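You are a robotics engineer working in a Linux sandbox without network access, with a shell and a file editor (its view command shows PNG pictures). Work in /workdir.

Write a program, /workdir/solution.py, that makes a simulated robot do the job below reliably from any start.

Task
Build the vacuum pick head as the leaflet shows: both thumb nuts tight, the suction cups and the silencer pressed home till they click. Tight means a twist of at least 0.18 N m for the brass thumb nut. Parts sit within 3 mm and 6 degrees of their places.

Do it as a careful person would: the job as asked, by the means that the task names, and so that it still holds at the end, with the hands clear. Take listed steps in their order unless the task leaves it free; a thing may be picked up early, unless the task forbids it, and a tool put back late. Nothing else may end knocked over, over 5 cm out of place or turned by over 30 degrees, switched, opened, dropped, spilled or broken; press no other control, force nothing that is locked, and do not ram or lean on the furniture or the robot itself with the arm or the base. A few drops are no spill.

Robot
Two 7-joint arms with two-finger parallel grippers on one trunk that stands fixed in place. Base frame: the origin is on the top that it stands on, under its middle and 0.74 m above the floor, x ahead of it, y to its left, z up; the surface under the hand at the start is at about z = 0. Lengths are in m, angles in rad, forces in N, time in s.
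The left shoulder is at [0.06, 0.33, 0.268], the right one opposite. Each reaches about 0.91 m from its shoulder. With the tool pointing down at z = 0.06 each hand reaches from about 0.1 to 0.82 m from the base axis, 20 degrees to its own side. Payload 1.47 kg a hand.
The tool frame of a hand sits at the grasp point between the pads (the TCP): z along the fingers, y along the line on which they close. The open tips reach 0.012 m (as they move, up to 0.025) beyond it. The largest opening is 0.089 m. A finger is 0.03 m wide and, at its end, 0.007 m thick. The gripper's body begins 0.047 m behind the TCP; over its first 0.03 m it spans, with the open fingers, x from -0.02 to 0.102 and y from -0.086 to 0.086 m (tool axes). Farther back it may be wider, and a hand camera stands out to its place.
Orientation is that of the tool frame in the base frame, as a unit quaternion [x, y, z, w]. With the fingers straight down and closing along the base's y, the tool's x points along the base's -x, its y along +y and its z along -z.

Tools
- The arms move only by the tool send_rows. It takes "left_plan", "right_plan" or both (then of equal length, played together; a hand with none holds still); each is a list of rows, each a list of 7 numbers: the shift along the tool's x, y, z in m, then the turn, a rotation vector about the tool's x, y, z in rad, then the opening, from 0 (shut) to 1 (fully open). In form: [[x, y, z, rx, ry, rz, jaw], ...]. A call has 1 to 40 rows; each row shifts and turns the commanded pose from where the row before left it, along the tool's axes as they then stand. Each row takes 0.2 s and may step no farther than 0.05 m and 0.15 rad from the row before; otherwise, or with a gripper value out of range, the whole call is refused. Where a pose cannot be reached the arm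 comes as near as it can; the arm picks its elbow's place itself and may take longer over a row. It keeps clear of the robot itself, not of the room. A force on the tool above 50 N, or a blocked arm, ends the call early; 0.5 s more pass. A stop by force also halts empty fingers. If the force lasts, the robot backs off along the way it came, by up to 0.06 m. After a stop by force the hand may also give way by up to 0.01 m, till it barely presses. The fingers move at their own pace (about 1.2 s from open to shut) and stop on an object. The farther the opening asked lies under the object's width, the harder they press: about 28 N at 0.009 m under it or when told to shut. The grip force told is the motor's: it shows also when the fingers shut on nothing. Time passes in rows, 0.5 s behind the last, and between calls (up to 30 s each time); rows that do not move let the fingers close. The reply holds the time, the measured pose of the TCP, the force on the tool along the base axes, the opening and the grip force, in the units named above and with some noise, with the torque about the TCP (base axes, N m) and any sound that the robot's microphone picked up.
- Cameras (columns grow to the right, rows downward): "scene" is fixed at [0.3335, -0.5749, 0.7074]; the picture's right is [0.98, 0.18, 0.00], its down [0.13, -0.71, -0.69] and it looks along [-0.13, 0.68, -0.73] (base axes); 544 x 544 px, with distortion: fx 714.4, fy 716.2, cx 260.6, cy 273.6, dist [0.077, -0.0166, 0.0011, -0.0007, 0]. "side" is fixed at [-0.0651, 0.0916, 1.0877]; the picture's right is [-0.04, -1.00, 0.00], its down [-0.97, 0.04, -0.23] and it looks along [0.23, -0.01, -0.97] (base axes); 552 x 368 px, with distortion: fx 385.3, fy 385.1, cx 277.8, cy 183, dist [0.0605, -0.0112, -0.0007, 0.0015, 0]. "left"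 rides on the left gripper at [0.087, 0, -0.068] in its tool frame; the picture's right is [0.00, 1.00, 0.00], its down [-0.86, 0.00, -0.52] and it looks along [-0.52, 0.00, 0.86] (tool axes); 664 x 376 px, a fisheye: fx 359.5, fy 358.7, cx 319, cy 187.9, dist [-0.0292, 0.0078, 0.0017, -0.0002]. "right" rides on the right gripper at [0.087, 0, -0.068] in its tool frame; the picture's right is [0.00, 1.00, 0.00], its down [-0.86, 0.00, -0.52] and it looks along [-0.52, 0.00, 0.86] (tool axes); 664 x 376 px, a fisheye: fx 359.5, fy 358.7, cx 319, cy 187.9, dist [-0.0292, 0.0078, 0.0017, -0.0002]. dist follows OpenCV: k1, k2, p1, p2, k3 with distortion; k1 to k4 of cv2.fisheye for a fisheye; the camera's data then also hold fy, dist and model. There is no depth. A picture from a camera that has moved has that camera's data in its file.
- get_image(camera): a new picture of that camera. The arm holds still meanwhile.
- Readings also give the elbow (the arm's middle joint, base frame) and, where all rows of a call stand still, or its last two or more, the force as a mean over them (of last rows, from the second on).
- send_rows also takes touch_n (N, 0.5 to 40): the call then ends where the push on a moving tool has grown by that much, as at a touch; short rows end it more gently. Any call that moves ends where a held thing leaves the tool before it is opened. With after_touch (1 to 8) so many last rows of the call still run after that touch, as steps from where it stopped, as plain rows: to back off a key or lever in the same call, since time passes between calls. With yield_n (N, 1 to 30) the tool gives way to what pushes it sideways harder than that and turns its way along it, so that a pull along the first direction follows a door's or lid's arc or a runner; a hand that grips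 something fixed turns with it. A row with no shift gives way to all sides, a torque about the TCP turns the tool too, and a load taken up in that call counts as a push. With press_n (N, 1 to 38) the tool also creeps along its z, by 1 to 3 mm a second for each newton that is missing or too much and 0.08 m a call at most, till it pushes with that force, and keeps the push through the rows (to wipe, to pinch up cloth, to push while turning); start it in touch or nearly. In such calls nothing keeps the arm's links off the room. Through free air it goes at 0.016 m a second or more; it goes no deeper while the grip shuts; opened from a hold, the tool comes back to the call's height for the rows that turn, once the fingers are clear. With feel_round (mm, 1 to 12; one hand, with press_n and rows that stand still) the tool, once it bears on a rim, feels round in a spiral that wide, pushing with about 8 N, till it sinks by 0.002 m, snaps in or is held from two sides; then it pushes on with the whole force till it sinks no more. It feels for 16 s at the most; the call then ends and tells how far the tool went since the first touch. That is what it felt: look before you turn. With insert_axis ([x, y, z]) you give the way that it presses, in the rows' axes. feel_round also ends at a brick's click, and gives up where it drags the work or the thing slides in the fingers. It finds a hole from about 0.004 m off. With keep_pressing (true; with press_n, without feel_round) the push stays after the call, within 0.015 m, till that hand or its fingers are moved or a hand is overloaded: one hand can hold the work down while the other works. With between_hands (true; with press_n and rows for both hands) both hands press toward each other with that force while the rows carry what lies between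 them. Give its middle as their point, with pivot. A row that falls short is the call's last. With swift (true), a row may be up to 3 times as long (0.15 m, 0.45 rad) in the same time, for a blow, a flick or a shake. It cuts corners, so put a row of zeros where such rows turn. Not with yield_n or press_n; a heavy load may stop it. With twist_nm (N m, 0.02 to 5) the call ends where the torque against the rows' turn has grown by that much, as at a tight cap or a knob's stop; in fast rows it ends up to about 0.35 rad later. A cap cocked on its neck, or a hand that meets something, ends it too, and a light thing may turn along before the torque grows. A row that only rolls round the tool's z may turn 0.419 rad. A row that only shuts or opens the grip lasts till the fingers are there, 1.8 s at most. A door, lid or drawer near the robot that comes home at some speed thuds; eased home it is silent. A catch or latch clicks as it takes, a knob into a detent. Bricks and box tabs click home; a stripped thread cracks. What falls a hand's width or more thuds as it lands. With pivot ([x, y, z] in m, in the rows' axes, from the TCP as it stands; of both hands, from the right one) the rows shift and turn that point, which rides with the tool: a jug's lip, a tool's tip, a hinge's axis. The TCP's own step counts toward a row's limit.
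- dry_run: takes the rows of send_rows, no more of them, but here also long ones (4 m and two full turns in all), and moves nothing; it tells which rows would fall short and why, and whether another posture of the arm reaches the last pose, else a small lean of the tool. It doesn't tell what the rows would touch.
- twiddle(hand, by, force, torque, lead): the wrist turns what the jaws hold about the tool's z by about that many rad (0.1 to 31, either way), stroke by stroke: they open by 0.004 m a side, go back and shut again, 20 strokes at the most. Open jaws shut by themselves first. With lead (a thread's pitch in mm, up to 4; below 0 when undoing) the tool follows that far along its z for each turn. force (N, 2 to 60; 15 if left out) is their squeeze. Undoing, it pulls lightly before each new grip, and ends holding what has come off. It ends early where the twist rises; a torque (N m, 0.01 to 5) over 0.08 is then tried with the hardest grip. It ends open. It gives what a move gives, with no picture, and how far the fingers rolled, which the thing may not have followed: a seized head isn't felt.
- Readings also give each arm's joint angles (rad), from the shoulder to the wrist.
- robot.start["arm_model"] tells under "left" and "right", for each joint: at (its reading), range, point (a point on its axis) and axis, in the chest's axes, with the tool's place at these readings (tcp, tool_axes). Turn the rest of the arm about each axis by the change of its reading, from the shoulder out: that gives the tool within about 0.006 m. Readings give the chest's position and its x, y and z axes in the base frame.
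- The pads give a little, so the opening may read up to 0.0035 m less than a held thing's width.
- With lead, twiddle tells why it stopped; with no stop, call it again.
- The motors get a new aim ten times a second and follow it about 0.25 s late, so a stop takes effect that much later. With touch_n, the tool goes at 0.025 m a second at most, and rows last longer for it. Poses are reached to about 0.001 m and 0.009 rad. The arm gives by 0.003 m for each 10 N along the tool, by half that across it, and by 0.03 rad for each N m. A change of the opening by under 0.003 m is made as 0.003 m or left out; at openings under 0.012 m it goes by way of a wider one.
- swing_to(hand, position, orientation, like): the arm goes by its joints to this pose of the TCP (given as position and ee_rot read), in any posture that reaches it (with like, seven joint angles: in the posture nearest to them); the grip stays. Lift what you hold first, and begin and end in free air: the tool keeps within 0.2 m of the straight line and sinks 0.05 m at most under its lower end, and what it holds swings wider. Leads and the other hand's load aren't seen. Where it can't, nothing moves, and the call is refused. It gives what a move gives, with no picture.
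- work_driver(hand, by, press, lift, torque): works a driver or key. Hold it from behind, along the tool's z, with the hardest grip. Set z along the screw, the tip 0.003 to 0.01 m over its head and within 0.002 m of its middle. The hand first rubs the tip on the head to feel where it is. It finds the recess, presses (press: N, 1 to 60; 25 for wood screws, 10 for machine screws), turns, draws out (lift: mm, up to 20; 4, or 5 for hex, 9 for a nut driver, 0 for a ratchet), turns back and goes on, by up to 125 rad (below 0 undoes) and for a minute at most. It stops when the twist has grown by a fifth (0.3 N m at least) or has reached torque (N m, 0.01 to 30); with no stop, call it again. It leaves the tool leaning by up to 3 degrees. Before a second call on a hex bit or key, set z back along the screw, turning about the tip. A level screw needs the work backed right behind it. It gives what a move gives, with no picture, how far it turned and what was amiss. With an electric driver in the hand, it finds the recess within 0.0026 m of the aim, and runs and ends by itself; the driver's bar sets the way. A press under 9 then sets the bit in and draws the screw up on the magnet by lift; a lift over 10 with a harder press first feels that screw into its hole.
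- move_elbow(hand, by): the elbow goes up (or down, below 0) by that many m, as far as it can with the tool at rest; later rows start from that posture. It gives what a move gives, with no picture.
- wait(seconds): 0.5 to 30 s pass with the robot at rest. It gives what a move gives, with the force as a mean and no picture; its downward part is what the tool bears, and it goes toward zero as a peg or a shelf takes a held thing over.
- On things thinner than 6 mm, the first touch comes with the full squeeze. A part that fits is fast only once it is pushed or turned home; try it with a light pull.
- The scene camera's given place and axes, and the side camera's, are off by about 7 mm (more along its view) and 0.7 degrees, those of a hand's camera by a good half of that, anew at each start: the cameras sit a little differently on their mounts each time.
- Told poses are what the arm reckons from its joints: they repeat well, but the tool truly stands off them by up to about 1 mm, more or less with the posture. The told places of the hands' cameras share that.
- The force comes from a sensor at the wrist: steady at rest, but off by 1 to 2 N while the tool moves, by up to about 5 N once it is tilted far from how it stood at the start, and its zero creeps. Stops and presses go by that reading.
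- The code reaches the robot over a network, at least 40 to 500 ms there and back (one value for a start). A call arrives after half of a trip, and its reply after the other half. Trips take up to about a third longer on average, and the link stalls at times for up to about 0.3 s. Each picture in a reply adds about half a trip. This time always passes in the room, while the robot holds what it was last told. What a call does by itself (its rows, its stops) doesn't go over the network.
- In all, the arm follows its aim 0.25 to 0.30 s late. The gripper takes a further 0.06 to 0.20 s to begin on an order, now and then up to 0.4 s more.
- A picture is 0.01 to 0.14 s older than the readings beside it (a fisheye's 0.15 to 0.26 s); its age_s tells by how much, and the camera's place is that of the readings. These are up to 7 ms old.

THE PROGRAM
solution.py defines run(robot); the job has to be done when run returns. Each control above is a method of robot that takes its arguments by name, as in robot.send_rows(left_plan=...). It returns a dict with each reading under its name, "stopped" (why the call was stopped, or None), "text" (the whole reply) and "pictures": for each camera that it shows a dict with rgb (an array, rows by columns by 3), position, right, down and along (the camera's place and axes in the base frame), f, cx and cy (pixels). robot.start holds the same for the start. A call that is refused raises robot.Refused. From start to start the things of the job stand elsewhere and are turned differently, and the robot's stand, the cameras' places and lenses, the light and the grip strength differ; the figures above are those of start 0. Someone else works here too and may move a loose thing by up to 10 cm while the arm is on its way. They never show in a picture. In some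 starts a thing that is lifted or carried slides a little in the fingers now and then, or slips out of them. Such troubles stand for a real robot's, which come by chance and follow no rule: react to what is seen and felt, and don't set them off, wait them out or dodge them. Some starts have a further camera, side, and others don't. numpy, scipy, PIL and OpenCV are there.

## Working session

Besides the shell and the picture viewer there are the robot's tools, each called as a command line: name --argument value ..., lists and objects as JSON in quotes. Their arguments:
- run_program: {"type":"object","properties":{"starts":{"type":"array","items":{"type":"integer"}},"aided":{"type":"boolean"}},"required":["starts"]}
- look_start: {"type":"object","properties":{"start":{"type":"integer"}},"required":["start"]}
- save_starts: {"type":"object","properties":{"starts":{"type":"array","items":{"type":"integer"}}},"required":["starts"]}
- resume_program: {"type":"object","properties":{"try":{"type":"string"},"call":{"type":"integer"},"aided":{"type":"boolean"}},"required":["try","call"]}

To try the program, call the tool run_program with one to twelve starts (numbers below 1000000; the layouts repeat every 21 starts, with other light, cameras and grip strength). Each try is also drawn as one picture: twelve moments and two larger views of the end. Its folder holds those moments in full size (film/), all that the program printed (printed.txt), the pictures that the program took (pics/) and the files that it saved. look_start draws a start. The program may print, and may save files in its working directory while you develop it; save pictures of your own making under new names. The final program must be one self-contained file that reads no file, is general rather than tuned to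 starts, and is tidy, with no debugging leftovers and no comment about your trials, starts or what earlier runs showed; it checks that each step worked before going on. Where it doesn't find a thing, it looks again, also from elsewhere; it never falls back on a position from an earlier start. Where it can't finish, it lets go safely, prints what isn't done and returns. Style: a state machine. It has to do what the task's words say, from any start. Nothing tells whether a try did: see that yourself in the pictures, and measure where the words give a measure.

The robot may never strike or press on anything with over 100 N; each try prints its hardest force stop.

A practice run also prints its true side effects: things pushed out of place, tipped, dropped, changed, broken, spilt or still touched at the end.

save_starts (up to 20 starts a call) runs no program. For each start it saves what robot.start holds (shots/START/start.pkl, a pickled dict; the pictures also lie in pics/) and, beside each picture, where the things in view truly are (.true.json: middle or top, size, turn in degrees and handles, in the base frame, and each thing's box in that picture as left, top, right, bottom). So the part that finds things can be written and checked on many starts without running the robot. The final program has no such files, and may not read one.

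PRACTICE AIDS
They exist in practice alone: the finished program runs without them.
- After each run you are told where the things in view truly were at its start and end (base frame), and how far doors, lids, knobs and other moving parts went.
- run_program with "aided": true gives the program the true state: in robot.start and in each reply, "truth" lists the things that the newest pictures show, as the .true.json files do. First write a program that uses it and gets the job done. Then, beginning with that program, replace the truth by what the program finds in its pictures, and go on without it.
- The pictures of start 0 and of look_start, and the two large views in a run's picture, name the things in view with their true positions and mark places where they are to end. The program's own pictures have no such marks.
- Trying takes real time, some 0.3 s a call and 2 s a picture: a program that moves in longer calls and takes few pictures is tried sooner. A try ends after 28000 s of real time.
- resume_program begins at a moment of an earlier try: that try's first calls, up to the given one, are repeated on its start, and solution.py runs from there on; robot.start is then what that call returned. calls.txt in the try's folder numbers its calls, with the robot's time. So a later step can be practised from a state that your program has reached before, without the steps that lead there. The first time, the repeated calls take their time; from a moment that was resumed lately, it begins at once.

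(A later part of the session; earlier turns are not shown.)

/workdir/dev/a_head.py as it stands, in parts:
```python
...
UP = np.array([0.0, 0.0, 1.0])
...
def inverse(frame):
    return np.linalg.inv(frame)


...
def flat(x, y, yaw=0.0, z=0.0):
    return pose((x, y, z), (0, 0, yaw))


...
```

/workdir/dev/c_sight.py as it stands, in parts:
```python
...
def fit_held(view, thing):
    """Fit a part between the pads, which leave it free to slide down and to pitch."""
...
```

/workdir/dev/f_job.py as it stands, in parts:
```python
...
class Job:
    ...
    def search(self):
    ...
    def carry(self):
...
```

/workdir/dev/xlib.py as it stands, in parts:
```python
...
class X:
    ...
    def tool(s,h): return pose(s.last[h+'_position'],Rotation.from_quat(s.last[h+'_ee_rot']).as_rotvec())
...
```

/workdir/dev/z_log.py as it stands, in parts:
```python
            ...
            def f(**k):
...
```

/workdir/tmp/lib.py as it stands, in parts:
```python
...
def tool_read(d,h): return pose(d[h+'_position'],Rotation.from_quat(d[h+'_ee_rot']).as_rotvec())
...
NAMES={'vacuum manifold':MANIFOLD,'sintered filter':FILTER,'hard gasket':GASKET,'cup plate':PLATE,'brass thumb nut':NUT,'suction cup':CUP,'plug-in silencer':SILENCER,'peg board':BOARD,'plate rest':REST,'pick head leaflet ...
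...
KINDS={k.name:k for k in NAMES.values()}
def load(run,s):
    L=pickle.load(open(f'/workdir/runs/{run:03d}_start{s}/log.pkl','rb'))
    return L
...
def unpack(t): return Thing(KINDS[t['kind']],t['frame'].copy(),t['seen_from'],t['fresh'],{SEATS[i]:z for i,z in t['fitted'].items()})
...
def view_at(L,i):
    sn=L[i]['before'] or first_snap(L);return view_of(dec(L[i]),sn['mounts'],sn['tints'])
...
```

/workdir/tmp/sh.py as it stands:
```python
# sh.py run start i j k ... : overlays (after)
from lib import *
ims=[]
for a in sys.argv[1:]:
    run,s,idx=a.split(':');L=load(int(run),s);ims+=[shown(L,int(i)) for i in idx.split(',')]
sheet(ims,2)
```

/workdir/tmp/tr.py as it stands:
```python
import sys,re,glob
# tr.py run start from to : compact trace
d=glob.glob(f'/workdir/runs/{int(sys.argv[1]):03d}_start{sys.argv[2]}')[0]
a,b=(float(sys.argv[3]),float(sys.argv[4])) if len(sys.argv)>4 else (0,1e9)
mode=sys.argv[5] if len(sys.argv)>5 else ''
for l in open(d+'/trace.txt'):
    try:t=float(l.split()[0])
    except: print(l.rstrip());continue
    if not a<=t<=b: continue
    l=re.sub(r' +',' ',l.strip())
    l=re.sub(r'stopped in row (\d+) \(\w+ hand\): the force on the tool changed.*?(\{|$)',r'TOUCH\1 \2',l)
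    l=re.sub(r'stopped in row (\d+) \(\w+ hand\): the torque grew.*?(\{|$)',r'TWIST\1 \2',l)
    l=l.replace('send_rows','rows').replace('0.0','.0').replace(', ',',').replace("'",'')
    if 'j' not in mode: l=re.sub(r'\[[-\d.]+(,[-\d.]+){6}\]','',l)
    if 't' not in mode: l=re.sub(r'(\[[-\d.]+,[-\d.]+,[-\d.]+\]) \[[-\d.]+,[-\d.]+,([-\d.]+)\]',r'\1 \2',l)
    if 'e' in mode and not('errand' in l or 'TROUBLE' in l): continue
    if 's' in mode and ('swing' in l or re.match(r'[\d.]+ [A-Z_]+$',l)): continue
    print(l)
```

```bash
cd /workdir && grep -n "def picks" -A22 dev_bak_0400/d_plan.py; cat tmp/ed.py; cat tmp/t21.py | head -60
```

```text
251:    def picks(self, thing, hand, opening, over):
252-        """Errands that take a thing in one grasp: the best, or one for each hold that comes of it."""
253-        spins = HALF_TURNS if attitude(thing) == 1 else spins_of(thing.kind)
254-        tools = above(stance(thing) @ spins @ over, thing.kind, 0.0006)
255-        holds = inverse(tools) @ thing.frame
256-        if (Solids([(thing.kind, holds[0])]).distance(BODY_BEADS[:, :3]) - BODY_BEADS[:, 3]).min() < 0.004:
257-            return []
258-        costs = self.work_toll(self.space(hand, self.world.without(thing)), tools, thing.kind, opening)
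259-        return [Errand(hand, thing, opening, tools[n], holds[n], cost=costs[n])
260-                for n in np.argsort(costs)[:2 if spins is HALF_TURNS else 1] if np.isfinite(costs[n])]
261-
262-    def deliver(self, errand, targets, costs, seat=None):
263-        """An errand completed by the cheapest of some targets; its cost is inf if its hold allows none."""
264-        if not len(targets):
265-            return replace(errand, cost=np.inf)
266-        space = self.space(errand.hand, self.world.without(errand.thing))
267-        costs = costs + self.work_toll(space, targets @ inverse(errand.hold), errand.thing.kind, errand.opening, seat)
268-        return replace(errand, target=targets[np.argmin(costs)], seat=seat, cost=errand.cost + costs.min())
269-
270-    def errand(self, thing, offer, seat=None):
271-        """The cheapest errand that brings a thing to a target that is on offer for its hand, or None."""
272-        best, limit, offer = None, np.inf, functools.cache(offer)
273-        for cost, opening, over in grasps(thing):
def sub(path, old, new):
    s=open(path).read()
    assert s.count(old)==1, (path, old, s.count(old))
    open(path,'w').write(s.replace(old,new))
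def between(path, start, end, new):
    s=open(path).read()
    assert s.count(start)==1,(start,s.count(start))
    a=s.index(start); b=s.index(end,a+1)
    open(path,'w').write(s[:a]+new+s[b:])
A,B,C,D,E,F=['/workdir/dev/'+n for n in 'a_head.py b_things.py c_sight.py d_plan.py e_arms.py f_job.py'.split()]
exec(open('tmp/lib.py').read())
W={**pickle.load(open('tmp/w0.pkl','rb')),**pickle.load(open('tmp/w1.pkl','rb'))}
K={k.name:k for k in NAMES.values()}
class A: pass
def MOD(w):
    m=os.environ.get('MOD')
    if m:
        k,q=K[m.split(':')[0]],int(m.split(':')[1]);t=w.of_kind(k)[0];t.frame=flat(*t.middle[:2],1.0)@resting(k,q)
def world_of(s):
    w=World.__new__(World);w.edges=W[s]['edges'];w.missing=[];w.lost_at={};w.things=[Thing(K[n],f,d) for n,f,d in W[s]['things']];return w
def drawmap(w,title,marks=()):
    S=370;im=np.full((330,660,3),(70,110,70),np.uint8);P=lambda p:(int(330-p[1]*S),int(250-p[0]*S))
    yy,xx=np.mgrid[:330,:660];im[w.inland(np.dstack([(250-yy)/S,(330-xx)/S]))<0]=40
    for y in(0.33,-0.33): cv2.circle(im,P((0.06,y)),int(0.063*S),(230,230,230),-1)
    col={FILTER:(200,230,240),GASKET:(0,0,255),PLATE:(160,160,160),NUT:(0,140,200),CUP:(255,100,0),SILENCER:(0,255,255),EASEL:(255,200,255),BOARD:(255,255,255),REST:(200,200,100),MANIFOLD:(0,0,0)}
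    for t in sorted(w.things,key=lambda t:t.middle[2]):
        for pl,(hx,hy,hz,c) in t.kind.solids[:3 if t.kind is REST else 1]:
            cv2.fillPoly(im,[np.array([P(p) for p in carry(t.frame@pl,[(hx,hy,0),(hx,-hy,0),(-hx,-hy,0),(-hx,hy,0)])])],col[t.kind])
    for a,b,k in marks:
        cv2.arrowedLine(im,P(a[:3,3]),P(b[:3,3]),(255,0,255),1,tipLength=.05)
        if not k.round: cv2.polylines(im,[np.array([P(p) for p in carry(b,np.array([(1,1,0),(1,-1,0),(-1,-1,0),(-1,1,0)])*[k.half_length,k.width/2,0])])],True,col[k],2)
    cv2.putText(im,title,(5,15),0,.5,(255,255,255),1);return im
def sim(s,verbose=False):
    w=world_of(s);MOD(w);p=Planner(w,None);arms={h:A() for h in HANDS}
    for h,a in arms.items(): a.hand=h;a.tool=parked(h);a.joints=posture(h,a.tool)[0]
    a=p.arm=arms[W[s]['hand']];a.joints=np.array(W[s]['joints']);a.tool=arm_at(a.hand,a.joints)[0]
    out=[];sw=0;marks=[];t0=time.time();man=w.of_kind(MANIFOLD)[0];w0=world_of(s)
    def go(a,T,op,load=NO_LOAD,gone=()):
        nonlocal sw
        way=p.space(a.hand,w.without(*gone)).route(a.joints,T,op,load);sw+=len(way);a.joints=way[-1];a.tool=T
    try:
        for n in range(30):
            todo=[x for x in SEATS if x not in man.fitted]
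            if not todo: break
            if not w.of_kind(todo[0].kind): out.append('NO '+todo[0].kind.name);man.fitted[todo[0]]=todo[0].home;continue
            t=time.time();e=p.bedding(man,todo) or p.toward(todo[0],man);t=time.time()-t
            if e.hand!=p.arm.hand: go(p.arm,parked(p.arm.hand),.03);p.arm=arms[e.hand]
            a=p.arm;go(a,withdrawn(e.pick),e.opening)
            go(a,withdrawn(e.place),e.thing.kind.width,place_beads(e.hold,e.thing.beads()),[e.thing])
            l=np.degrees(np.arcsin(e.pick[2,0]))
            out.append(f"{e.hand[0].upper()}{e.thing.kind.name.split()[-1][:3]}{'' if e.seat else '*'}{'' if abs(l)<3 else '@%.0f'%l}{'n' if e.opening-e.thing.kind.width<.01 else ''}"+(f":{e.cost:.0f}" if e.cost>4.5 else ''))
            if verbose: print(out[-1],e.cost,e.pick[:3,3].round(3),e.target[:3,3].round(3),round(t,2))
            if e.seat: w.things.remove(e.thing);man.fitted[e.seat]=e.seat.home
            else: marks.append((e.thing.frame,e.target,e.thing.kind));e.thing.frame=e.target;e.thing.frame=stance(e.thing) if aslant(e.thing) else flat(*e.thing.middle[:2],yaw_of(e.target@about(1,-np.pi/2)))@resting(NUT,1) if e.thing.kind is NUT and attitude(e.thing)==1 else e.target
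    except Trouble as t: out.append('TROUBLE '+str(t))
    print(s%21,f'{time.time()-t0:.0f}s n={len(out)} sw={sw}',' '.join(out));return drawmap(w0,str(s%21),marks)
if __name__=='__main__':
    S=[int(a)+21 for a in sys.argv[2:]];ims=[sim(s,len(S)==1) for s in S];mont(ims,sys.argv[1],3)
```

```bash
cd /workdir && cat > tmp/t49.py <<'E'
# drops: kind, time since grasp, height
import sys,re,glob
for run in sys.argv[1:]:
  for d in sorted(glob.glob(f'/workdir/runs/{int(run):03d}_start*')):
    out=[];kind=None;tg=None;held=False;n=0;st=None
    for l in open(d+'/trace.txt'):
        w=l.split()
        try:t=float(w[0])
        except: continue
        if w[1]=='errand': kind=w[3][:4] if w[3]!='cup' else 'plate';zp=float(re.findall(r'\[([^\]]+)\]',l)[0].split()[2])
        if len(w)==2 and w[1].isupper():
            st=w[1]
            if st=='GRASP': held=False;tg=None
            if st in('RELEASE','SCREW','RECOVER') : held=False
        if w[1] in('send_rows','swing_to'):
            m=re.search(r'\] ([\d.]+) \[',l[l.index(']'):]);op=float(m.group(1));z=float(re.findall(r'\[([^\]]+)\]',l)[0].split()[2])
            if st=='GRASP' and tg is None and w[3]=='1' and 'touch' not in l and prev_touch:
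                tg=t;held=op>.008;w0=op;n+=held
                if not held: out.append(f'({kind} miss)')
            elif held and op<w0-.005:
                out.append(f'{kind}:{st[:3]}/{w[1][:2]} dt{t-tg:.1f} z{z:.2f} zp{zp:.3f}');held=False
            prev_touch='touch_n' in l
    print(d[-11:],n,'|',' ; '.join(out))
E
python tmp/t49.py 11 12 16
```

```text
/011_start0 6 | 
011_start10 14 | 
011_start11 14 | 
011_start16 0 | 
/011_start8 6 | thum:GRA/se dt1.5 z0.11 zp0.030
/012_start0 0 | 
/012_start1 1 | 
012_start12 14 | 
012_start13 14 | 
012_start16 1 | 
/012_start2 13 | (filt miss)
/012_start3 10 | 
/012_start4 10 | filt:CAR/sw dt4.0 z0.13 zp0.030 ; (suct miss)
/012_start5 16 | suct:GRA/se dt1.6 z0.11 zp0.034
/012_start8 4 | gask:CAR/sw dt4.5 z0.13 zp0.035 ; gask:CAR/sw dt4.5 z0.13 zp0.023
016_start14 18 | (gask miss) ; (gask miss)
016_start15 15 | 
016_start17 29 | gask:CAR/sw dt6.5 z0.33 zp0.038 ; plate:SET/se dt8.4 z0.05 zp0.023 ; plate:SET/se dt8.2 z0.04 zp0.023 ; plate:SET/se dt7.7 z0.08 zp0.023
016_start18 13 | 
016_start19 37 | thum:GRA/se dt1.6 z0.11 zp0.030
016_start20 20 | gask:CAR/sw dt3.5 z0.20 zp0.035 ; gask:CAR/sw dt3.3 z0.28 zp0.023 ; thum:GRA/se dt1.4 z0.12 zp0.032
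/016_start3 5 | plate:GRA/se dt1.6 z0.14 zp0.064
/016_start6 13 | mani:GRA/se dt1.8 z0.11 zp0.031
/016_start7 15 | gask:CAR/sw dt3.4 z0.13 zp0.035
/016_start9 6 | gask:CAR/sw dt4.4 z0.13 zp0.035 ; gask:GRA/se dt1.6 z0.11 zp0.023 ; gask:INS/se dt9.0 z0.08 zp0.023
```

```bash
cd /workdir && python tmp/tr.py 16 9 0 2000 e | head -24| cut -c1-170; python tmp/tr.py 16 9 0 2000 | grep picture | tr '\n' ' '
```

```text
54.0 errand right manifold att 0 -> aside cost 1.6 open .064 lean 15 [0.1603 0.2310 .0304] [0.3200 0.1200 .0000] cpu 1.1
69.3 errand right manifold att 0 -> aside cost 1.2 open .064 lean 15 [0.1600 0.2315 .0313] [0.3200 0.1200 .0000] cpu 1.0
93.5 errand right suction cup att 0 -> aside cost 1.1 open .031 lean 0 [0.3397 -0.1106 .0422] [0.4000 -0.1400 .0000] cpu 1.5
100.8 errand right suction cup att 0 -> aside cost 0.7 open .031 lean 0 [0.3390 -0.1121 .0430] [0.4000 -0.1400 .0000] cpu 0.4
121.0 errand right filter att 0 -> filter in its pocket cost 1.9 open .038 lean 0 [0.3514 -0.1017 .0305] [0.3077 0.1417 .0146] cpu 0.8
127.2 errand right filter att 0 -> filter in its pocket cost 1.5 open .038 lean 0 [0.3517 -0.1018 .0304] [0.3077 0.1417 .0146] cpu 0.6
149.1 errand left gasket att 0 -> gasket over the studs cost 4.0 open .064 lean 0 [0.1470 0.5713 .0337] [0.3082 0.1424 .0243] cpu 0.6
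168.2 errand left gasket att 0 -> gasket over the studs cost 1.7 open .064 lean 0 [0.1470 0.5693 .0347] [0.3082 0.1424 .0243] cpu 0.6
179.8 TROUBLE CARRY the gasket is not in the fingers
184.4 errand left gasket att 0 -> gasket over the studs cost 1.4 open .064 lean 0 [0.3418 0.3222 .0226] [0.3077 0.1414 .0240] cpu 0.4
189.4 errand left gasket att 0 -> gasket over the studs cost 1.3 open .064 lean 0 [0.3414 0.3224 .0226] [0.3077 0.1414 .0240] cpu 0.4
199.1 TROUBLE GRASP a move was cut short
203.7 errand left suction cup att 0 -> aside cost 1.9 open .031 lean 0 [0.3495 0.2049 .0361] [0.2400 0.1200 .0000] cpu 1.3
211.1 errand left gasket att 0 -> gasket over the studs cost 1.4 open .064 lean 0 [0.3428 0.3231 .0226] [0.3086 0.1410 .0240] cpu 0.4
217.9 errand left gasket att 0 -> gasket over the studs cost 1.3 open .064 lean 0 [0.3423 0.3231 .0226] [0.3086 0.1410 .0240] cpu 0.4
234.8 TROUBLE INSERT a move was cut short
250.5 TROUBLE CHOOSE there is no way to bring a gasket to its seat
255.6 TROUBLE CHOOSE there is no way to bring a gasket to its seat
261.4 TROUBLE CHOOSE there is no way to bring a gasket to its seat
267.3 TROUBLE CHOOSE there is no way to bring a gasket to its seat
273.1 TROUBLE CHOOSE there is no way to bring a gasket to its seat
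278.6 TROUBLE CHOOSE there is no way to bring a gasket to its seat
284.1 TROUBLE CHOOSE there is no way to bring a gasket to its seat
289.7 TROUBLE CHOOSE there is no way to bring a gasket to its seat
15.5 picture 0 20.9 picture 1 26.2 picture 2 32.5 picture 3 38.1 picture 4 43.4 picture 5 48.8 picture 6 54.0 picture 7 69.3 picture 8 83.0 picture 9 93.5 picture 10 100.8 picture 11 111.5 picture 12 121.0 picture 13 127.2 picture 14 138.7 picture 15 149.1 picture 16 168.2 picture 17 184.4 picture 18 189.4 picture 19 203.7 picture 20 211.1 picture 21 217.9 picture 22 231.1 picture 23 240.8 picture 24 246.6 picture 25 250.5 picture 26 255.6 picture 27 261.4 picture 28 267.3 picture 29 273.1 picture 30 278.6 picture 31 284.1 picture 32 289.7 picture 33 295.6 picture 34 301.1 picture 35 306.6 picture 36 312.0 picture 37 
```

```bash
cd /workdir/tmp && export OMP_NUM_THREADS=1 && python sh.py 16:9:20,23,24,26
```

```text
(no output)
```

View /workdir/tmp/m.png

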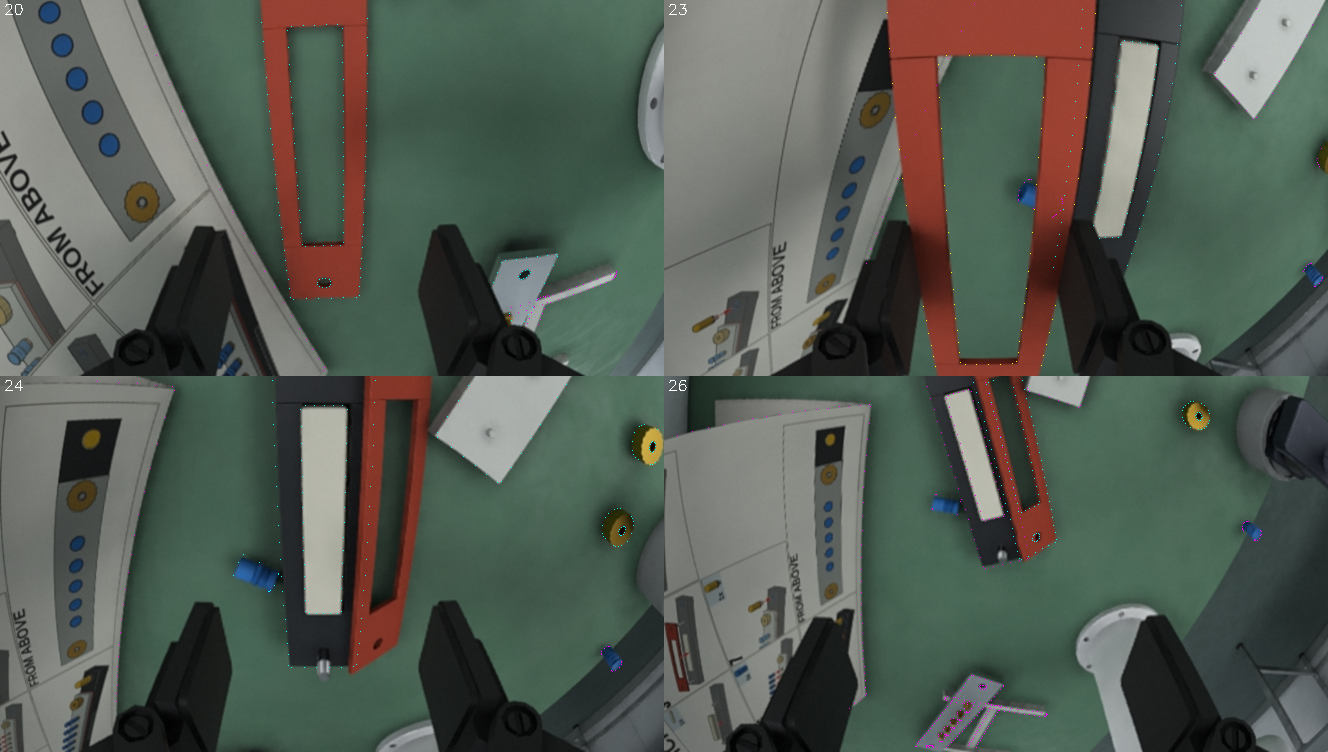

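```bash
cd /workdir/tmp && export OMP_NUM_THREADS=1 && cat t47.py; python t47.py 16:6,7,9,14,15,17,18,19,20,3 12:2,3,4,5,12,13 11:10,11
```

```text
# flat insertions: errors at the holes (mm, along/across the manifold) and outcome
from lib import *
import re
for a in sys.argv[1:]:
  run,S=a.split(':');run=int(run)
  for s in S.split(','):
    L=load(run,s);lines=open(f'/workdir/runs/{run:03d}_start{s}/trace.txt').read().split('\n');pic=None
    for n,x in enumerate(lines):
        m=re.search(r'picture (\d+)',x)
        if m: pic=int(m[1])
        if x.endswith('INSERT') and 'TROUBLE' not in x and 'picture' in lines[n-1]:
            l=L[pic];sn=l['after'];k=KINDS[sn['held']['kind']]
            if k not in(GASKET,PLATE,FILTER): continue
            man=[unpack(t) for t in sn['things'] if t['kind']=='manifold'][0];T={NAMES.get(t['name']):t for t in l['truth']}
            def err(F,t,x):
                if t is None: return np.full(3,np.nan)
                dy=(t['yaw']-np.degrees(yaw_of(F))+90)%180-90;e=t['centre']-carry(F,(0,0,t['size'][2]/2));return np.r_[e[:2]*1e3,dy]
            em=err(man.frame,T.get(MANIFOLD),0);F=sn['held']['frame'];eh=err(F,T.get(k),0)
            # part error turns with the hand between lookout and seat: same yaw, so no change
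            R=man.frame[:2,:2];ep=(eh[:2]-em[:2])@R+[0,np.radians(em[2])*24.5];dy=eh[2]-em[2]
            end=next(i for i in range(n+1,len(lines)) if re.search(r'(RELEASE|TROUBLE)',lines[i]));seg=lines[n:end+8]
            res=('FR ' if any('feel_round' in y for y in lines[n:end]) else '')+f"calls {end-n-1} "+' '.join(y.split(']')[0][-18:] for y in seg if ' off ' in y)+(' TROUBLE' if any('TROUBLE' in y for y in seg) else '')
            hx=sn['hold'][0,3]*1e3
            print(run,s,pic,k.name[:3],f'hx {hx:.0f} lean {np.degrees(lean_of(tool_read(l["read"],l["cam"]))):.0f} man',(em[:2]@R).round(1),f'{em[2]:.2f}','part',(eh[:2]@R).round(1),f'{eh[2]:.2f}','| rel',ep.round(1),f'{np.radians(dy)*97:.1f}',res)
16 6 13 fil hx -16 lean 30 man [0.4 0.5] 0.22 part [ 0.5 -0.6] -0.17 | rel [ 0. -1.] -0.7 calls 2 et [1.8, 0.0, -3.0
16 6 16 gas hx 0 lean 0 man [1.5 0.5] 0.35 part [1.6 0.3] -0.09 | rel [0.1 0. ] -0.7 calls 7 s [0.5, -0.5, -3.4
16 6 19 cup hx -19 lean 15 man [ 0.4 -0.3] 0.19 part [0.6 0.3] -0.22 | rel [0.2 0.7] -0.7 calls 8 uds [0.3, 0.5, 0.1
16 7 12 fil hx -0 lean 0 man [0.7 0.7] 0.19 part [0.7 0.5] 0.32 | rel [ 0.1 -0. ] 0.2 calls 2  [-0.2, -0.1, -3.3
16 7 21 gas hx -1 lean 0 man [0.5 0.8] 0.26 part [0.7 0.1] 0.24 | rel [ 0.2 -0.6] -0.0 calls 2 ds [0.2, -0.3, 0.7
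16 7 24 cup hx 11 lean 0 man [0.5 1.3] 0.20 part [-0.5  0.3] 0.51 | rel [-1.  -0.9] 0.5 FR calls 5 uds [0.6, 2.1, 1.4
16 9 15 fil hx -0 lean 0 man [ 1.4 -0.6] -0.44 part [ 0.2 -0.6] -0.70 | rel [-1.2 -0.2] -0.4 calls 2 t [-0.2, 0.2, -3.7
16 9 23 gas hx -0 lean 0 man [ 0.6 -1. ] -0.66 part [0.5 0.2] 0.30 | rel [-0.  1.] 1.6 calls 1  TROUBLE
16 14 12 fil hx -0 lean 0 man [0.1 0. ] 0.03 part [-0.4 -0.3] -0.28 | rel [-0.5 -0.3] -0.5 calls 9  [-1.1, -0.9, -3.9
16 14 15 gas hx -2 lean 0 man [-0.3 -0.3] -0.53 part [-0.3 -0.6] -0.47 | rel [ 0.  -0.5] 0.1 FR calls 15 [-1.5, -10.1, -4.9 TROUBLE
16 14 33 cup hx 6 lean 15 man [ 0.3 -1. ] 0.22 part [-0.3 -0.4] 0.55 | rel [-0.6  0.7] 0.5 FR calls 9 s [-2.1, -0.9, 0.7
16 15 13 fil hx -0 lean 0 man [-0.3  0. ] -0.15 part [-0.1 -0.6] 0.18 | rel [ 0.2 -0.7] 0.6 calls 2 t [-0.0, 0.3, -1.6
16 15 16 gas hx -11 lean 30 man [-1.  -0.9] -0.17 part [-0.2 -0.3] -0.06 | rel [0.8 0.5] 0.2 calls 2 s [-0.7, 0.1, -1.4
16 15 21 cup hx -0 lean 0 man [-1.8 -2. ] -0.08 part [-0.7 -0.5] -0.44 | rel [1.1 1.4] -0.6 calls 13 s [0.2, -0.5, -3.4
16 17 12 fil hx 0 lean 0 man [1.  0.2] -0.21 part [-0.4  0.3] -0.13 | rel [-1.4 -0. ] 0.1 calls 9  [-1.3, -0.3, -3.6
16 17 59 gas hx 16 lean 15 man [-0.1  0.1] 0.09 part [ 0.2 -0.2] -0.15 | rel [ 0.3 -0.3] -0.4 FR calls 6 s [-1.9, 0.1, -0.7
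16 17 62 cup hx -0 lean 0 man [ 0.4 -0.8] -0.11 part [ 0.7 -0.2] 0.09 | rel [0.2 0.5] 0.3 calls 9 ds [-0.5, 0.4, 0.9
16 18 12 fil hx -1 lean 0 man [ 1.3 -1.1] -0.24 part [-0.8 -0.1] 0.48 | rel [-2.1  0.9] 1.2 calls 9  [-0.9, -1.7, -3.1
16 18 15 gas hx 8 lean 15 man [1.6 0.9] 0.21 part [0.7 0.8] 0.52 | rel [-1. -0.] 0.5 calls 19 s [0.7, -0.6, -0.9
16 18 18 cup hx -1 lean 0 man [1.5 0.5] 0.36 part [1.2 0.5] 0.43 | rel [-0.3  0.2] 0.1 calls 9 s [0.3, -0.3, -3.4
16 19 12 fil hx -0 lean 0 man [-1.2  0.1] -0.56 part [-0.1  0.1] -0.13 | rel [ 1.1 -0.2] 0.7 calls 6  [-0.3, -0.6, -5.2
16 19 15 gas hx -1 lean 0 man [-1.   0.3] -0.52 part [-0.3  0.2] 0.66 | rel [ 0.7 -0.4] 2.0 calls 5  [-0.3, -0.2, -2.1
16 19 18 cup hx -1 lean 0 man [-0.8  0.3] -0.07 part [-0.8 -0. ] 0.03 | rel [ 0.  -0.4] 0.2 calls 2 uds [0.2, 0.2, 0.4
16 20 15 fil hx 10 lean 15 man [-1.1 -0.4] -0.33 part [-0.  -0.8] 0.01 | rel [ 1.1 -0.5] 0.6 calls 2 t [-1.3, 0.3, -4.0
16 20 22 gas hx 35 lean 15 man [-1.5  1. ] 0.48 part [-0.1  0.1] 0.36 | rel [ 1.4 -0.7] -0.2 FR calls 18 ds [-2.9, 8.2, 2.6 TROUBLE
16 20 26 cup hx -0 lean 0 man [-1.  -0.2] 0.47 part [ 0.2 -0.1] 0.52 | rel [1.1 0.3] 0.1 calls 10 s [-0.5, 0.3, -4.6 TROUBLE
16 20 31 cup hx -1 lean 0 man [-0.8 -0.6] 0.11 part [ 1.4 -0.6] -0.03 | rel [ 2.2 -0. ] -0.3 FR calls 11 ds [-3.0, 0.5, 1.5
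16 3 13 fil hx -1 lean 0 man [-0.2  0. ] 0.05 part [0.2 0.3] 0.19 | rel [0.4 0.2] 0.2 calls 2 et [0.1, 0.3, -3.2
16 3 16 gas hx 8 lean 15 man [-0.6  1.4] 0.44 part [-0.2 -0.4] 0.46 | rel [ 0.5 -1.6] 0.0 FR calls 12  [-0.3, -2.3, -0.4
16 3 19 cup hx 7 lean 15 man [-0.3  1. ] 0.34 part [-53.7   0. ] -0.49 | rel [-53.5  -0.8] -1.4 FR calls 15 ds [0.1, 0.1, -7.2 TROUBLE
12 2 19 fil hx -8 lean 30 man [0.5 0.7] 0.30 part [-11.8   0.1] 1.29 | rel [-12.2  -0.5] 1.7 FR calls 3  [-2.6, -1.3, -3.5
12 2 22 gas hx 8 lean 15 man [0.2 0.8] 0.23 part [-0.7 -0.4] 0.40 | rel [-0.9 -1.1] 0.3 calls 2 s [-0.2, 0.6, -1.2
12 2 25 cup hx 8 lean 15 man [0.6 0.8] 0.42 part [-0.4 -0.1] 0.58 | rel [-1.  -0.7] 0.3 calls 2 ds [-0.2, 0.4, 0.1
12 3 13 fil hx -0 lean 0 man [-0.2 -0.3] -0.04 part [-0.   0.5] 0.25 | rel [0.2 0.8] 0.5 calls 2 et [0.0, 0.5, -2.6
12 3 16 gas hx 9 lean 15 man [-0.3 -0.6] -0.36 part [-0.6 -0.5] -0.35 | rel [-0.3 -0.1] 0.0 calls 2 s [-0.3, 0.4, -0.5
12 3 19 cup hx 7 lean 15 man [-0.  -0.5] -0.27 part [ 0.5 -0.1] -0.37 | rel [0.5 0.3] -0.2 FR calls 4 ds [3.9, -9.2, 0.2
12 4 19 fil hx 0 lean 0 man [-0.2  0.5] 0.04 part [ 1.  -0.1] 0.03 | rel [ 1.2 -0.6] -0.0 calls 2  [-0.4, -0.0, -4.3
12 4 22 gas hx 8 lean 15 man [-0.8  0.4] -0.32 part [0.3 0.3] -0.36 | rel [ 1.2 -0.2] -0.1 FR calls 4 ds [-8.3, 3.8, 1.6
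12 4 25 cup hx 8 lean 15 man [-1.2  0.2] -0.08 part [-0.4 -0.3] -0.09 | rel [ 0.8 -0.6] -0.0 FR calls 3  [-0.5, -0.3, -0.3
12 5 15 fil hx -18 lean 15 man [-0.   0.1] -0.31 part [1.  0.4] -0.19 | rel [1.1 0.1] 0.2 calls 2  [-0.8, -0.5, -4.0
12 5 18 gas hx -0 lean 0 man [-0.  -0.1] -0.47 part [0.1 0.7] -0.07 | rel [0.1 0.6] 0.7 FR calls 4  TROUBLE
12 5 20 gas hx -0 lean 1 man [-0.6 -0.9] -0.06 part [0.4 0.8] -0.36 | rel [1.  1.6] -0.5 FR calls 3 ds [0.5, -0.6, 1.3
12 5 23 cup hx -0 lean 0 man [0.3 0.8] 0.38 part [-0.5  0.8] 0.53 | rel [-0.8  0.2] 0.3 FR calls 3 s [-1.6, -1.3, 1.0
12 12 14 fil hx -10 lean 15 man [ 0.2 -0.8] -0.06 part [0.4 0. ] -0.31 | rel [0.2 0.8] -0.4 FR calls 4 t [10.3, 0.8, -1.6
12 12 17 gas hx -0 lean 0 man [-0.3  0.9] 0.19 part [0.5 0.1] 0.51 | rel [ 0.7 -0.7] 0.5 FR calls 4 ds [9.5, 5.2, -1.5
12 12 20 cup hx -1 lean 0 man [-1.  1.] -0.17 part [1.  0.2] -0.40 | rel [ 2.1 -0.9] -0.4 FR calls 3 s [-0.9, -0.3, 1.5
12 13 12 fil hx -18 lean 15 man [-0.6 -0.5] -0.09 part [ 0.4 -0.2] -0.03 | rel [0.9 0.2] 0.1 FR calls 4 t [0.8, 12.3, -4.7
12 13 15 gas hx -0 lean 0 man [-1.  -0.6] 0.32 part [0.  0.3] 0.40 | rel [1.  1.1] 0.1 FR calls 3 s [-0.6, 1.4, -1.8
12 13 20 cup hx 0 lean 0 man [-0.6 -0.1] 0.12 part [ 0.4 -0.9] 0.14 | rel [ 1.1 -0.7] 0.0 calls 2 ds [-0.4, 0.3, 0.6
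11 10 20 fil hx -28 lean 0 man [-1.  -0.3] 0.19 part [0.1 0.1] 0.17 | rel [1.1 0.5] -0.0 calls 2 
11 10 23 gas hx -0 lean 0 man [-0.2 -0.5] 0.05 part [-0.   1.1] 0.26 | rel [0.1 1.7] 0.4 FR calls 3 
11 10 26 cup hx 0 lean 0 man [-0.1 -0.2] 0.03 part [-0.1  0.6] 0.04 | rel [-0.1  0.8] 0.0 FR calls 3 
11 11 13 fil hx 1 lean 0 man [0.8 0.2] -0.41 part [-0.7  0.2] -0.08 | rel [-1.6 -0.1] 0.5 FR calls 3 
11 11 16 gas hx -1 lean 0 man [1.  0.5] 0.38 part [ 0.6 -0.5] -0.05 | rel [-0.4 -0.8] -0.7 calls 2 
11 11 19 cup hx -1 lean 0 man [1.2 0.7] 0.45 part [0.7 0.6] 0.18 | rel [-0.5  0.1] -0.5 calls 2 
```

```bash
cd /workdir && for a in "15 21" "18 18" "14 15" "18 15"; do set -- $a; echo == $a; python tmp/tr.py 16 $1 0 2000 st | awk -v p="picture $2\$" '$0~p{f=1;next} f&&/picture/{exit} f' | cut -c1-150; done
```

```text
== 15 21
241.8 rows l 6 [0.1617 .0574 .0793] [.0,0.3,-2.0] [-.05,.0,.0] .048 
244.2 rows l 15 {touch_n: 3} [0.1614 .0577 .0701] [0.1,0.1,-2.5] [-.01,.01,.0] .048  TOUCH7 
245.7 rows l 2 [0.1617 .0577 .0671] [-0.6,0.3,-2.1] [-.04,.03,.05] .048 
247.1 rows l 2 [0.1615 .0580 .0640] [-0.3,0.2,-2.3] [-.03,-.05,.0] .048 
248.4 rows l 2 [0.1614 .0581 .0613] [-0.2,0.4,-2.4] [-.05,.0,.02] .048 
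249.8 rows l 2 [0.1615 .0580 .0582] [-0.1,0.2,-2.4] [-.04,-.02,.0] .048 
251.2 rows l 2 [0.1616 .0574 .0564] [-0.5,0.2,2.5] [0.39,.03,.02] .048 
252.4 rows l 1 [0.1616 .0576 .0551] [-0.4,-0.4,3.4] [0.31,-.01,.0] .048 
253.5 rows l 1 [0.1616 .0576 .0551] [-0.5,-0.2,3.4] [0.31,.0,.0] .048 
254.7 rows l 1 [0.1616 .0576 .0551] [-1.0,0.9,6.4] [0.33,-.01,.0] .048 
256.2 rows l 2 [0.1615 .0581 .0555] [0.2,-1.1,-1.0] [.07,.04,-.05] .048 
257.4 rows l 1 [0.1614 .0581 .0559] [0.1,0.6,-1.0] [.09,.03,.0] .048 
258.6 rows l 1 [0.1614 .0579 .0559] [0.1,0.5,-1.1] [.08,.04,.0] .048 
258.6 off cup plate over the studs [0.2,-0.5,-3.4]
260.2 rows l 1 [0.1622 .0569 .0560] [0.1,0.6,.0] [-.09,.02,.0] .0644 
261.9 rows l 4 [0.1611 .0576 0.1412] [-0.2,0.4,-0.1] [-.05,-.02,-.01] .0644 
== 18 18
218.8 rows l 6 [0.3534 -0.1938 .0796] [0.4,0.2,-2.6] [-.02,.06,-.01] .0481 
222.1 rows l 15 {touch_n: 3} [0.3532 -0.1941 .0589] [0.3,-0.1,-2.2] [.07,.06,.0] .0481  TOUCH13 
223.2 rows l 2 [0.3533 -0.1943 .0581] [0.3,-0.2,0.8] [0.31,0.15,.0] .0481 
224.1 rows l 1 [0.3533 -0.1945 .0572] [0.6,-0.8,2.2] [0.39,0.2,.0] .0481 
225.1 rows l 1 [0.3534 -0.1945 .0559] [0.7,-1.2,2.8] [0.39,0.18,.01] .0481 
226.0 rows l 1 [0.3533 -0.1944 .0553] [0.5,-1.1,3.3] [0.43,0.18,.0] .0481 
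227.0 rows l 1 [0.3534 -0.1946 .0552] [-1.0,1.7,5.3] [0.39,0.14,.01] .0481 
228.1 rows l 2 [0.3533 -0.1944 .0553] [0.6,-1.4,1.5] [0.43,0.15,.0] .0481 
229.2 rows l 1 [0.3534 -0.1947 .0559] [-0.2,.0,-2.0] [.04,.03,.03] .0481 
229.2 off cup plate over the studs [0.3,-0.3,-3.4]
230.6 rows l 1 [0.3534 -0.1947 .0560] [0.1,.0,-0.2] [.01,.02,.0] .0644 
232.3 rows l 4 [0.3527 -0.1944 0.1419] [0.2,-0.1,-0.3] [.03,.04,-.01] .0644 
== 14 15
144.7 rows r 6 [0.1253 -0.6466 .0749] [.0,0.4,-0.3] [-.07,-.01,.0] .048 
147.3 rows r 17 {touch_n: 3} [0.1249 -0.6467 .0591] [-0.6,0.2,0.6] [-.01,.03,.02] .048  TOUCH10 
148.4 rows r 2 [0.1248 -0.6467 .0566] [.0,0.2,-0.2] [-.05,.0,.0] .048 
149.4 rows r 2 [0.1248 -0.6469 .0541] [-0.3,-0.2,0.3] [.01,-.04,.01] .048 
150.4 rows r 2 [0.1251 -0.6469 .0513] [-0.3,-0.3,.0] [.02,-.03,-.01] .048 
151.5 rows r 2 [0.1248 -0.6470 .0490] [-0.4,.0,-0.1] [.0,-.05,.0] .048 
152.5 rows r 2 [0.1250 -0.6474 .0473] [-0.1,0.6,3.0] [0.11,0.24,-.07] .048 
153.3 rows r 1 [0.1250 -0.6475 .0471] [-0.1,3.2,8.7] [0.25,0.27,-.06] .048 
154.2 rows r 1 [0.1251 -0.6473 .0472] [-0.6,0.9,6.0] [0.15,0.27,-.03] .048 
155.0 rows r 1 [0.1251 -0.6473 .0470] [-0.9,1.3,8.3] [0.22,0.3,-.02] .048 
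168.0 rows r 5 {press_n: 8,feel_round: 4} [0.1268 -0.6386 .0472] [0.4,1.4,11.0] [0.22,-.03,-0.8] .048  {the right tool went since the first touch: [.0
169.0 rows r 2 [0.1262 -0.6369 .0481] [-1.2,-1.6,1.4] [-.06,-0.15,-0.42] .048 
169.9 rows r 1 [0.1262 -0.6367 .0480] [-1.2,-2.0,0.7] [-0.11,-.08,-0.34] .048 
170.7 rows r 1 [0.1262 -0.6367 .0480] [-0.5,-0.5,0.8] [-.09,-0.12,-0.33] .048 
171.5 rows r 1 [0.1261 -0.6366 .0484] [-0.3,-0.6,-0.8] [-.01,-.02,-0.3] .048 
171.5 off gasket over the studs [-1.5,-10.1,-4.9]
172.7 rows r 1 [0.1262 -0.6366 .0484] [-0.3,0.1,0.6] [-.02,-.05,.0] .064 
174.2 rows r 4 [0.1229 -0.6348 0.1339] [0.1,0.3,0.2] [-.05,.01,.01] .064 
174.2 TROUBLE RELEASE a move was cut short
== 18 15
167.2 rows l 6 [0.3530 -0.1916 .0808] [0.1,-0.7,-0.3] [0.11,.01,-.02] .0481 
170.4 rows l 17 {touch_n: 3} [0.3525 -0.1920 .0598] [0.2,-0.9,-0.6] [.05,.02,-.01] .0481  TOUCH13 
171.6 rows l 2 [0.3524 -0.1921 .0573] [0.3,-1.1,-0.9] [.05,.02,.01] .0481 
173.5 rows l 2 [0.3522 -0.1921 .0543] [0.9,-0.4,-1.0] [.06,.02,.05] .0481 
174.7 rows l 2 [0.3521 -0.1922 .0512] [0.6,-0.2,-0.8] [.09,.0,.05] .0481 
175.8 rows l 2 [0.3528 -0.1928 .0500] [-0.1,1.4,2.7] [.05,.03,.0] .0481 
176.8 rows l 1 [0.3528 -0.1928 .0498] [0.4,1.6,4.5] [.05,-.05,-.02] .0481 
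177.7 rows l 1 [0.3528 -0.1928 .0497] [-0.8,2.0,6.5] [.08,-.01,.02] .0481 
178.7 rows l 1 [0.3528 -0.1929 .0497] [-1.4,3.2,8.4] [0.11,.0,.02] .0481 
179.6 rows l 1 [0.3527 -0.1928 .0496] [0.4,-0.5,5.4] [0.13,-.01,.01] .0481 
180.6 rows l 1 [0.3527 -0.1928 .0496] [-0.2,0.5,7.3] [0.13,.0,.03] .0481 
181.7 rows l 2 [0.3527 -0.1928 .0496] [0.9,-1.4,3.6] [.09,-.03,.03] .0481 
182.6 rows l 1 [0.3527 -0.1928 .0496] [2.3,-3.5,-0.1] [.05,-.03,.05] .0481 
183.6 rows l 1 [0.3527 -0.1928 .0497] [1.3,-1.6,1.0] [.0,-.05,.03] .0481 
184.5 rows l 1 [0.3527 -0.1928 .0497] [1.4,-2.5,1.6] [.0,-.07,.03] .0481 
185.5 rows l 1 [0.3527 -0.1928 .0497] [2.0,-3.4,-0.3] [-.04,-.09,-.02] .0481 
186.4 rows l 1 [0.3527 -0.1928 .0497] [1.9,-3.7,-0.2] [.01,-0.11,.04] .0481 
187.3 rows l 1 [0.3527 -0.1929 .0497] [0.6,-1.2,0.7] [.03,-.09,.03] .0481 
188.3 rows l 1 [0.3527 -0.1929 .0497] [.0,-0.6,0.3] [.04,-.08,.04] .0481 
188.3 off gasket over the studs [0.7,-0.6,-0.9]
189.6 rows l 1 [0.3527 -0.1928 .0496] [-0.1,-0.2,-0.2] [.06,-.01,.0] .0639 
191.2 rows l 4 [0.3552 -0.2018 0.1330] [0.1,-0.3,-1.0] [0.1,.04,.0] .0639 Traceback (most recent call last):
  File "/workdir/tmp/tr.py", line 18, in <module>
    print(l)
    ~~~~~^^^
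BrokenPipeError: [Errno 32] Broken pipe
Traceback (most recent call last):
  File "/workdir/tmp/tr.py", line 18, in <module>
    print(l)
    ~~~~~^^^
BrokenPipeError: [Errno 32] Broken pipe
Traceback (most recent call last):
  File "/workdir/tmp/tr.py", line 18, in <module>
    print(l)
    ~~~~~^^^
BrokenPipeError: [Errno 32] Broken pipe
Traceback (most recent call last):
  File "/workdir/tmp/tr.py", line 18, in <module>
    print(l)
    ~~~~~^^^
BrokenPipeError: [Errno 32] Broken pipe
```

```bash
cd /workdir/tmp && export OMP_NUM_THREADS=1 && cat > t50.py <<'E'
# slides: truth of held part in tool frame vs planned hold
from lib import *
for a in sys.argv[1:]:
  run,S=a.split(':');run=int(run)
  for s in S.split(','):
    L=load(run,s);out=[]
    for i,l in enumerate(L):
        sn=l['before']
        if not sn or not sn['held'] or not l['truth']: continue
        k=KINDS[sn['held']['kind']];T=tool_read(l['read'],l['cam']);F=T@sn['hold']
        c=[t for t in l['truth'] if NAMES.get(t['name']) is k]
        if not c: continue
        t=min(c,key=lambda t:np.linalg.norm(t['centre']-F[:3,3]))
        e=t['centre']-carry(F,(0,0,t['size'][2]/2 if not k.round else k.top/2))
        if np.linalg.norm(e)>.0023 and np.linalg.norm(e)<.1: 
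            X=np.cross(T[:3,1],UP);out.append(f"{i}:{k.name.split()[-1][:4]}({e@X*1e3:.0f},{e@T[:3,1]*1e3:.0f},{e[2]*1e3:.1f}) t{t['tilt']}")
    print(run,s,' '.join(out))
E
python t50.py 16:6,7,9,14,15,17,18,19,20,3 12:2,3,4,5,8,12,13 11:10,11
```

```text
16 6 40:cup(-1,0,2.6) t0
16 7 24:plat(-0,0,-5.4) t2
16 9 
16 14 9:mani(0,1,-6.4) t0 50:cup(0,-0,3.9) t0
16 15 19:plat(-1,-2,1.2) t17 27:nut(0,0,-3.9) t0
16 17 20:plat(-1,-1,1.7) t19 32:plat(-0,-0,-5.3) t0 59:gask(1,0,-3.6) t5 62:plat(-1,0,-3.6) t0
16 18 
16 19 
16 20 
16 3 9:mani(-2,0,-7.0) t1 16:gask(0,0,-3.1) t1 19:plat(54,0,-2.6) t3
12 2 9:mani(-2,-0,-1.3) t15 19:filt(-12,0,-20.9) t46
12 3 9:mani(-3,-0,-2.2) t21 16:gask(1,0,-2.8) t0 40:cup(3,0,3.8) t11 41:cup(4,0,4.9) t8 42:cup(3,0,4.4) t8 43:cup(3,0,3.9) t8 44:cup(4,-0,9.1) t44 45:cup(5,0,10.3) t52 46:cup(5,-0,10.2) t52 47:cup(5,-0,10.1) t52 48:cup(5,0,10.3) t52
12 4 9:mani(-3,-0,-1.0) t15 19:filt(-1,0,-2.5) t0 31:nut(-2,-1,-0.5) t0 34:nut(-3,-0,-0.8) t0
12 5 19:gask(0,-0,-2.4) t1
12 8 9:mani(-2,-0,-1.2) t17
12 12 20:plat(-0,-0,-4.5) t0 29:cup(0,1,2.6) t0
12 13 12:filt(-0,0,-3.8) t7 18:plat(-1,2,1.3) t17
11 10 
11 11 9:mani(2,-0,-15.5) t24
```

```bash
cd /workdir/tmp && export OMP_NUM_THREADS=1 && python sh.py 16:3:17,18,19,20; python tr.py 16 3 150 260 e | cut -c1-170; python t35.py 16 3:17,18
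```

```text
159.3 errand left gasket att 0 -> gasket over the studs cost 1.9 open .064 lean -15 [.0276 0.5425 .0377] [0.3410 -0.2039 .0240] cpu 0.5
199.5 errand left cup plate att 0 -> cup plate over the studs cost 2.0 open .064 lean -15 [0.1966 0.5298 .0257] [0.3391 -0.2031 .0280] cpu 1.2
208.6 errand left cup plate att 0 -> cup plate over the studs cost 2.0 open .064 lean -15 [0.1968 0.5296 .0257] [0.3391 -0.2031 .0280] cpu 1.2
3 17 peg boar[250, -74, 8]* manifold[339, -179, 12]* suction [207, -223, 12]*
3 18 cup plat[197, 530, 3]* plate re[73, 553, 7]*
3 2 pictures 0.20s
```

View /workdir/tmp/m.png

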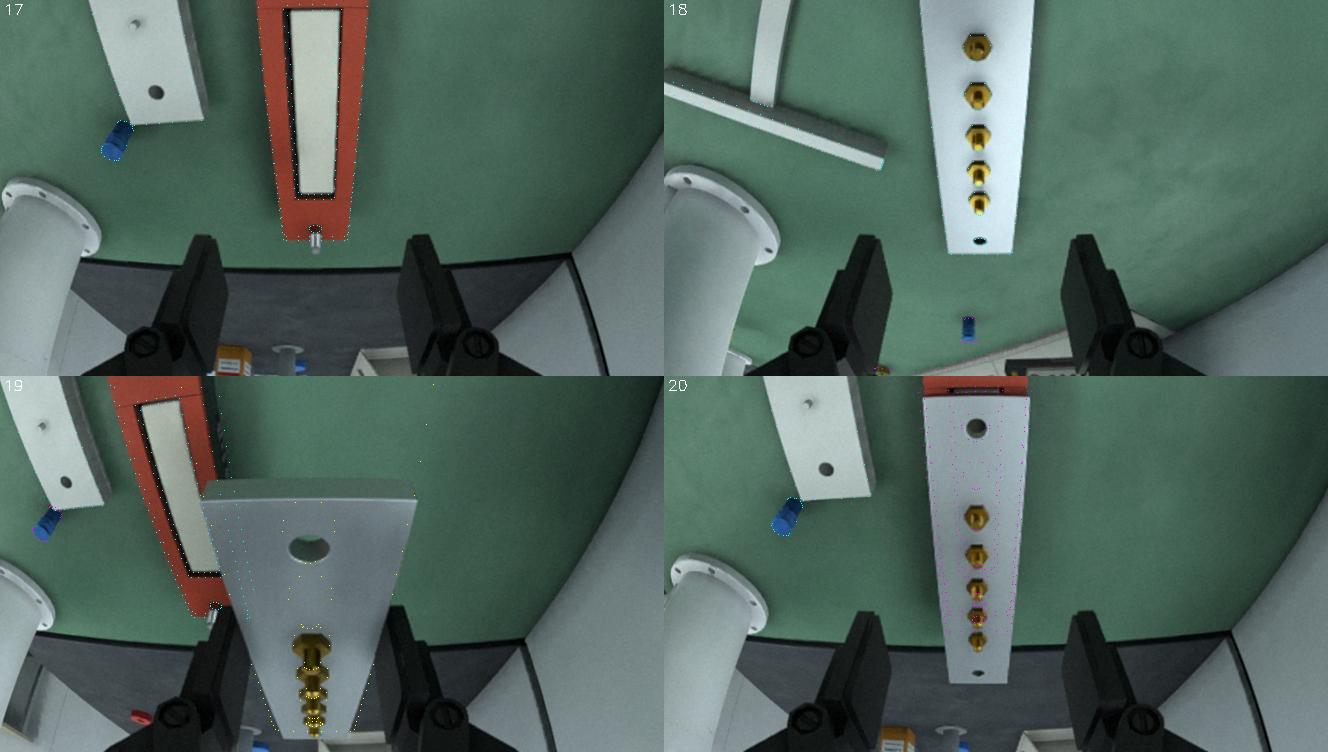

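```bash
cd /workdir/tmp && export OMP_NUM_THREADS=1 && cat > t51.py <<'E'
# quality of held fits, and of fits started at wrong x
from lib import *
for a in sys.argv[1:]:
  run,S=a.split(':');run=int(run)
  for s in S.split(','):
    L=load(run,s);out=[]
    for i,l in enumerate(L):
        sn=l['before']
        if not sn or not sn['held']: continue
        t=unpack(sn['held'])
        if t.kind.round: continue
        v=view_at(L,i);F=v.tool@sn['hold'];q=[]
        for dx in (0,.012,-.025,.05):
            t.frame=F@flat(dx,0);f=fit_held(v,t);q.append(f"{f.quality:.2f}"+(f"({1e3*(inverse(F)@f.frame)[0,3]:.0f})" if dx==.012 else ''))
        out.append(f"{i}{t.kind.name.split()[-1][:3]} "+'/'.join(q))
    print(run,s,' | '.join(out[:7]))
E
python t51.py 16:6,7,9,14,15,17,18,19,20,3
```

```text
16 6 10man 0.42/0.23(12)/0.14/0.15 | 13fil 0.94/0.00(12)/0.00/0.00 | 16gas 0.73/0.00(12)/0.00/0.00 | 19pla 0.83/0.12(11)/0.54/0.56
16 7 9man 0.78/0.29(2)/0.00/0.25 | 12fil 0.97/0.49(9)/0.49/0.00 | 18gas 0.77/0.24(9)/0.32/0.06 | 21gas 0.58/0.48(10)/0.22/0.22 | 24pla 0.90/0.19(9)/0.71/0.68
16 9 9man 0.86/0.00(12)/0.00/0.28 | 15fil 0.89/0.49(10)/0.44/0.00 | 23gas 0.70/0.42(10)/0.26/0.23
16 14 9man 0.66/0.31(11)/0.26/0.12 | 12fil 0.97/0.49(9)/0.36/0.00 | 15gas 0.70/0.39(11)/0.24/0.17 | 33pla 0.65/0.34(10)/0.42/0.22
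16 15 10fil 0.78/0.49(11)/0.57/0.16 | 13fil 0.97/0.49(8)/0.31/0.00 | 16gas 0.76/0.49(12)/0.28/0.37 | 19pla 0.72/0.18(15)/0.72/0.59 | 21pla 0.84/0.18(11)/0.72/0.66
16 17 9man 0.90/0.00(12)/0.00/0.28 | 12fil 0.97/0.49(10)/0.49/0.00 | 20pla 0.69/0.24(13)/0.69/0.57 | 22pla 0.91/0.13(10)/0.73/0.62 | 24pla 0.87/0.16(15)/0.73/0.62 | 26pla 0.85/0.16(15)/0.74/0.58 | 28pla 0.85/0.13(11)/0.75/0.55
16 18 9man 0.94/0.44(8)/0.00/0.00 | 12fil 0.97/0.49(9)/0.45/0.00 | 15gas 0.77/0.56(11)/0.21/0.44 | 18pla 0.77/0.20(11)/0.72/0.69
16 19 9man 0.60/0.49(11)/0.07/0.00 | 12fil 0.87/0.39(9)/0.39/0.00 | 15gas 0.65/0.38(10)/0.26/0.23 | 18pla 0.78/0.35(10)/0.67/0.51
16 20 9man 0.84/0.00(12)/0.00/0.29 | 15fil 0.74/0.49(10)/0.38/0.34 | 22gas 0.57/0.45(11)/0.34/0.18 | 26pla 0.86/0.20(11)/0.75/0.59 | 29pla 0.88/0.17(10)/0.77/0.59 | 31pla 0.91/0.15(11)/0.75/0.63
16 3 9man 0.96/0.00(15)/0.00/0.45 | 13fil 0.89/0.49(9)/0.40/0.00 | 16gas 0.80/0.64(11)/0.23/0.34 | 19pla 0.32/0.26(13)/0.26/0.22
```

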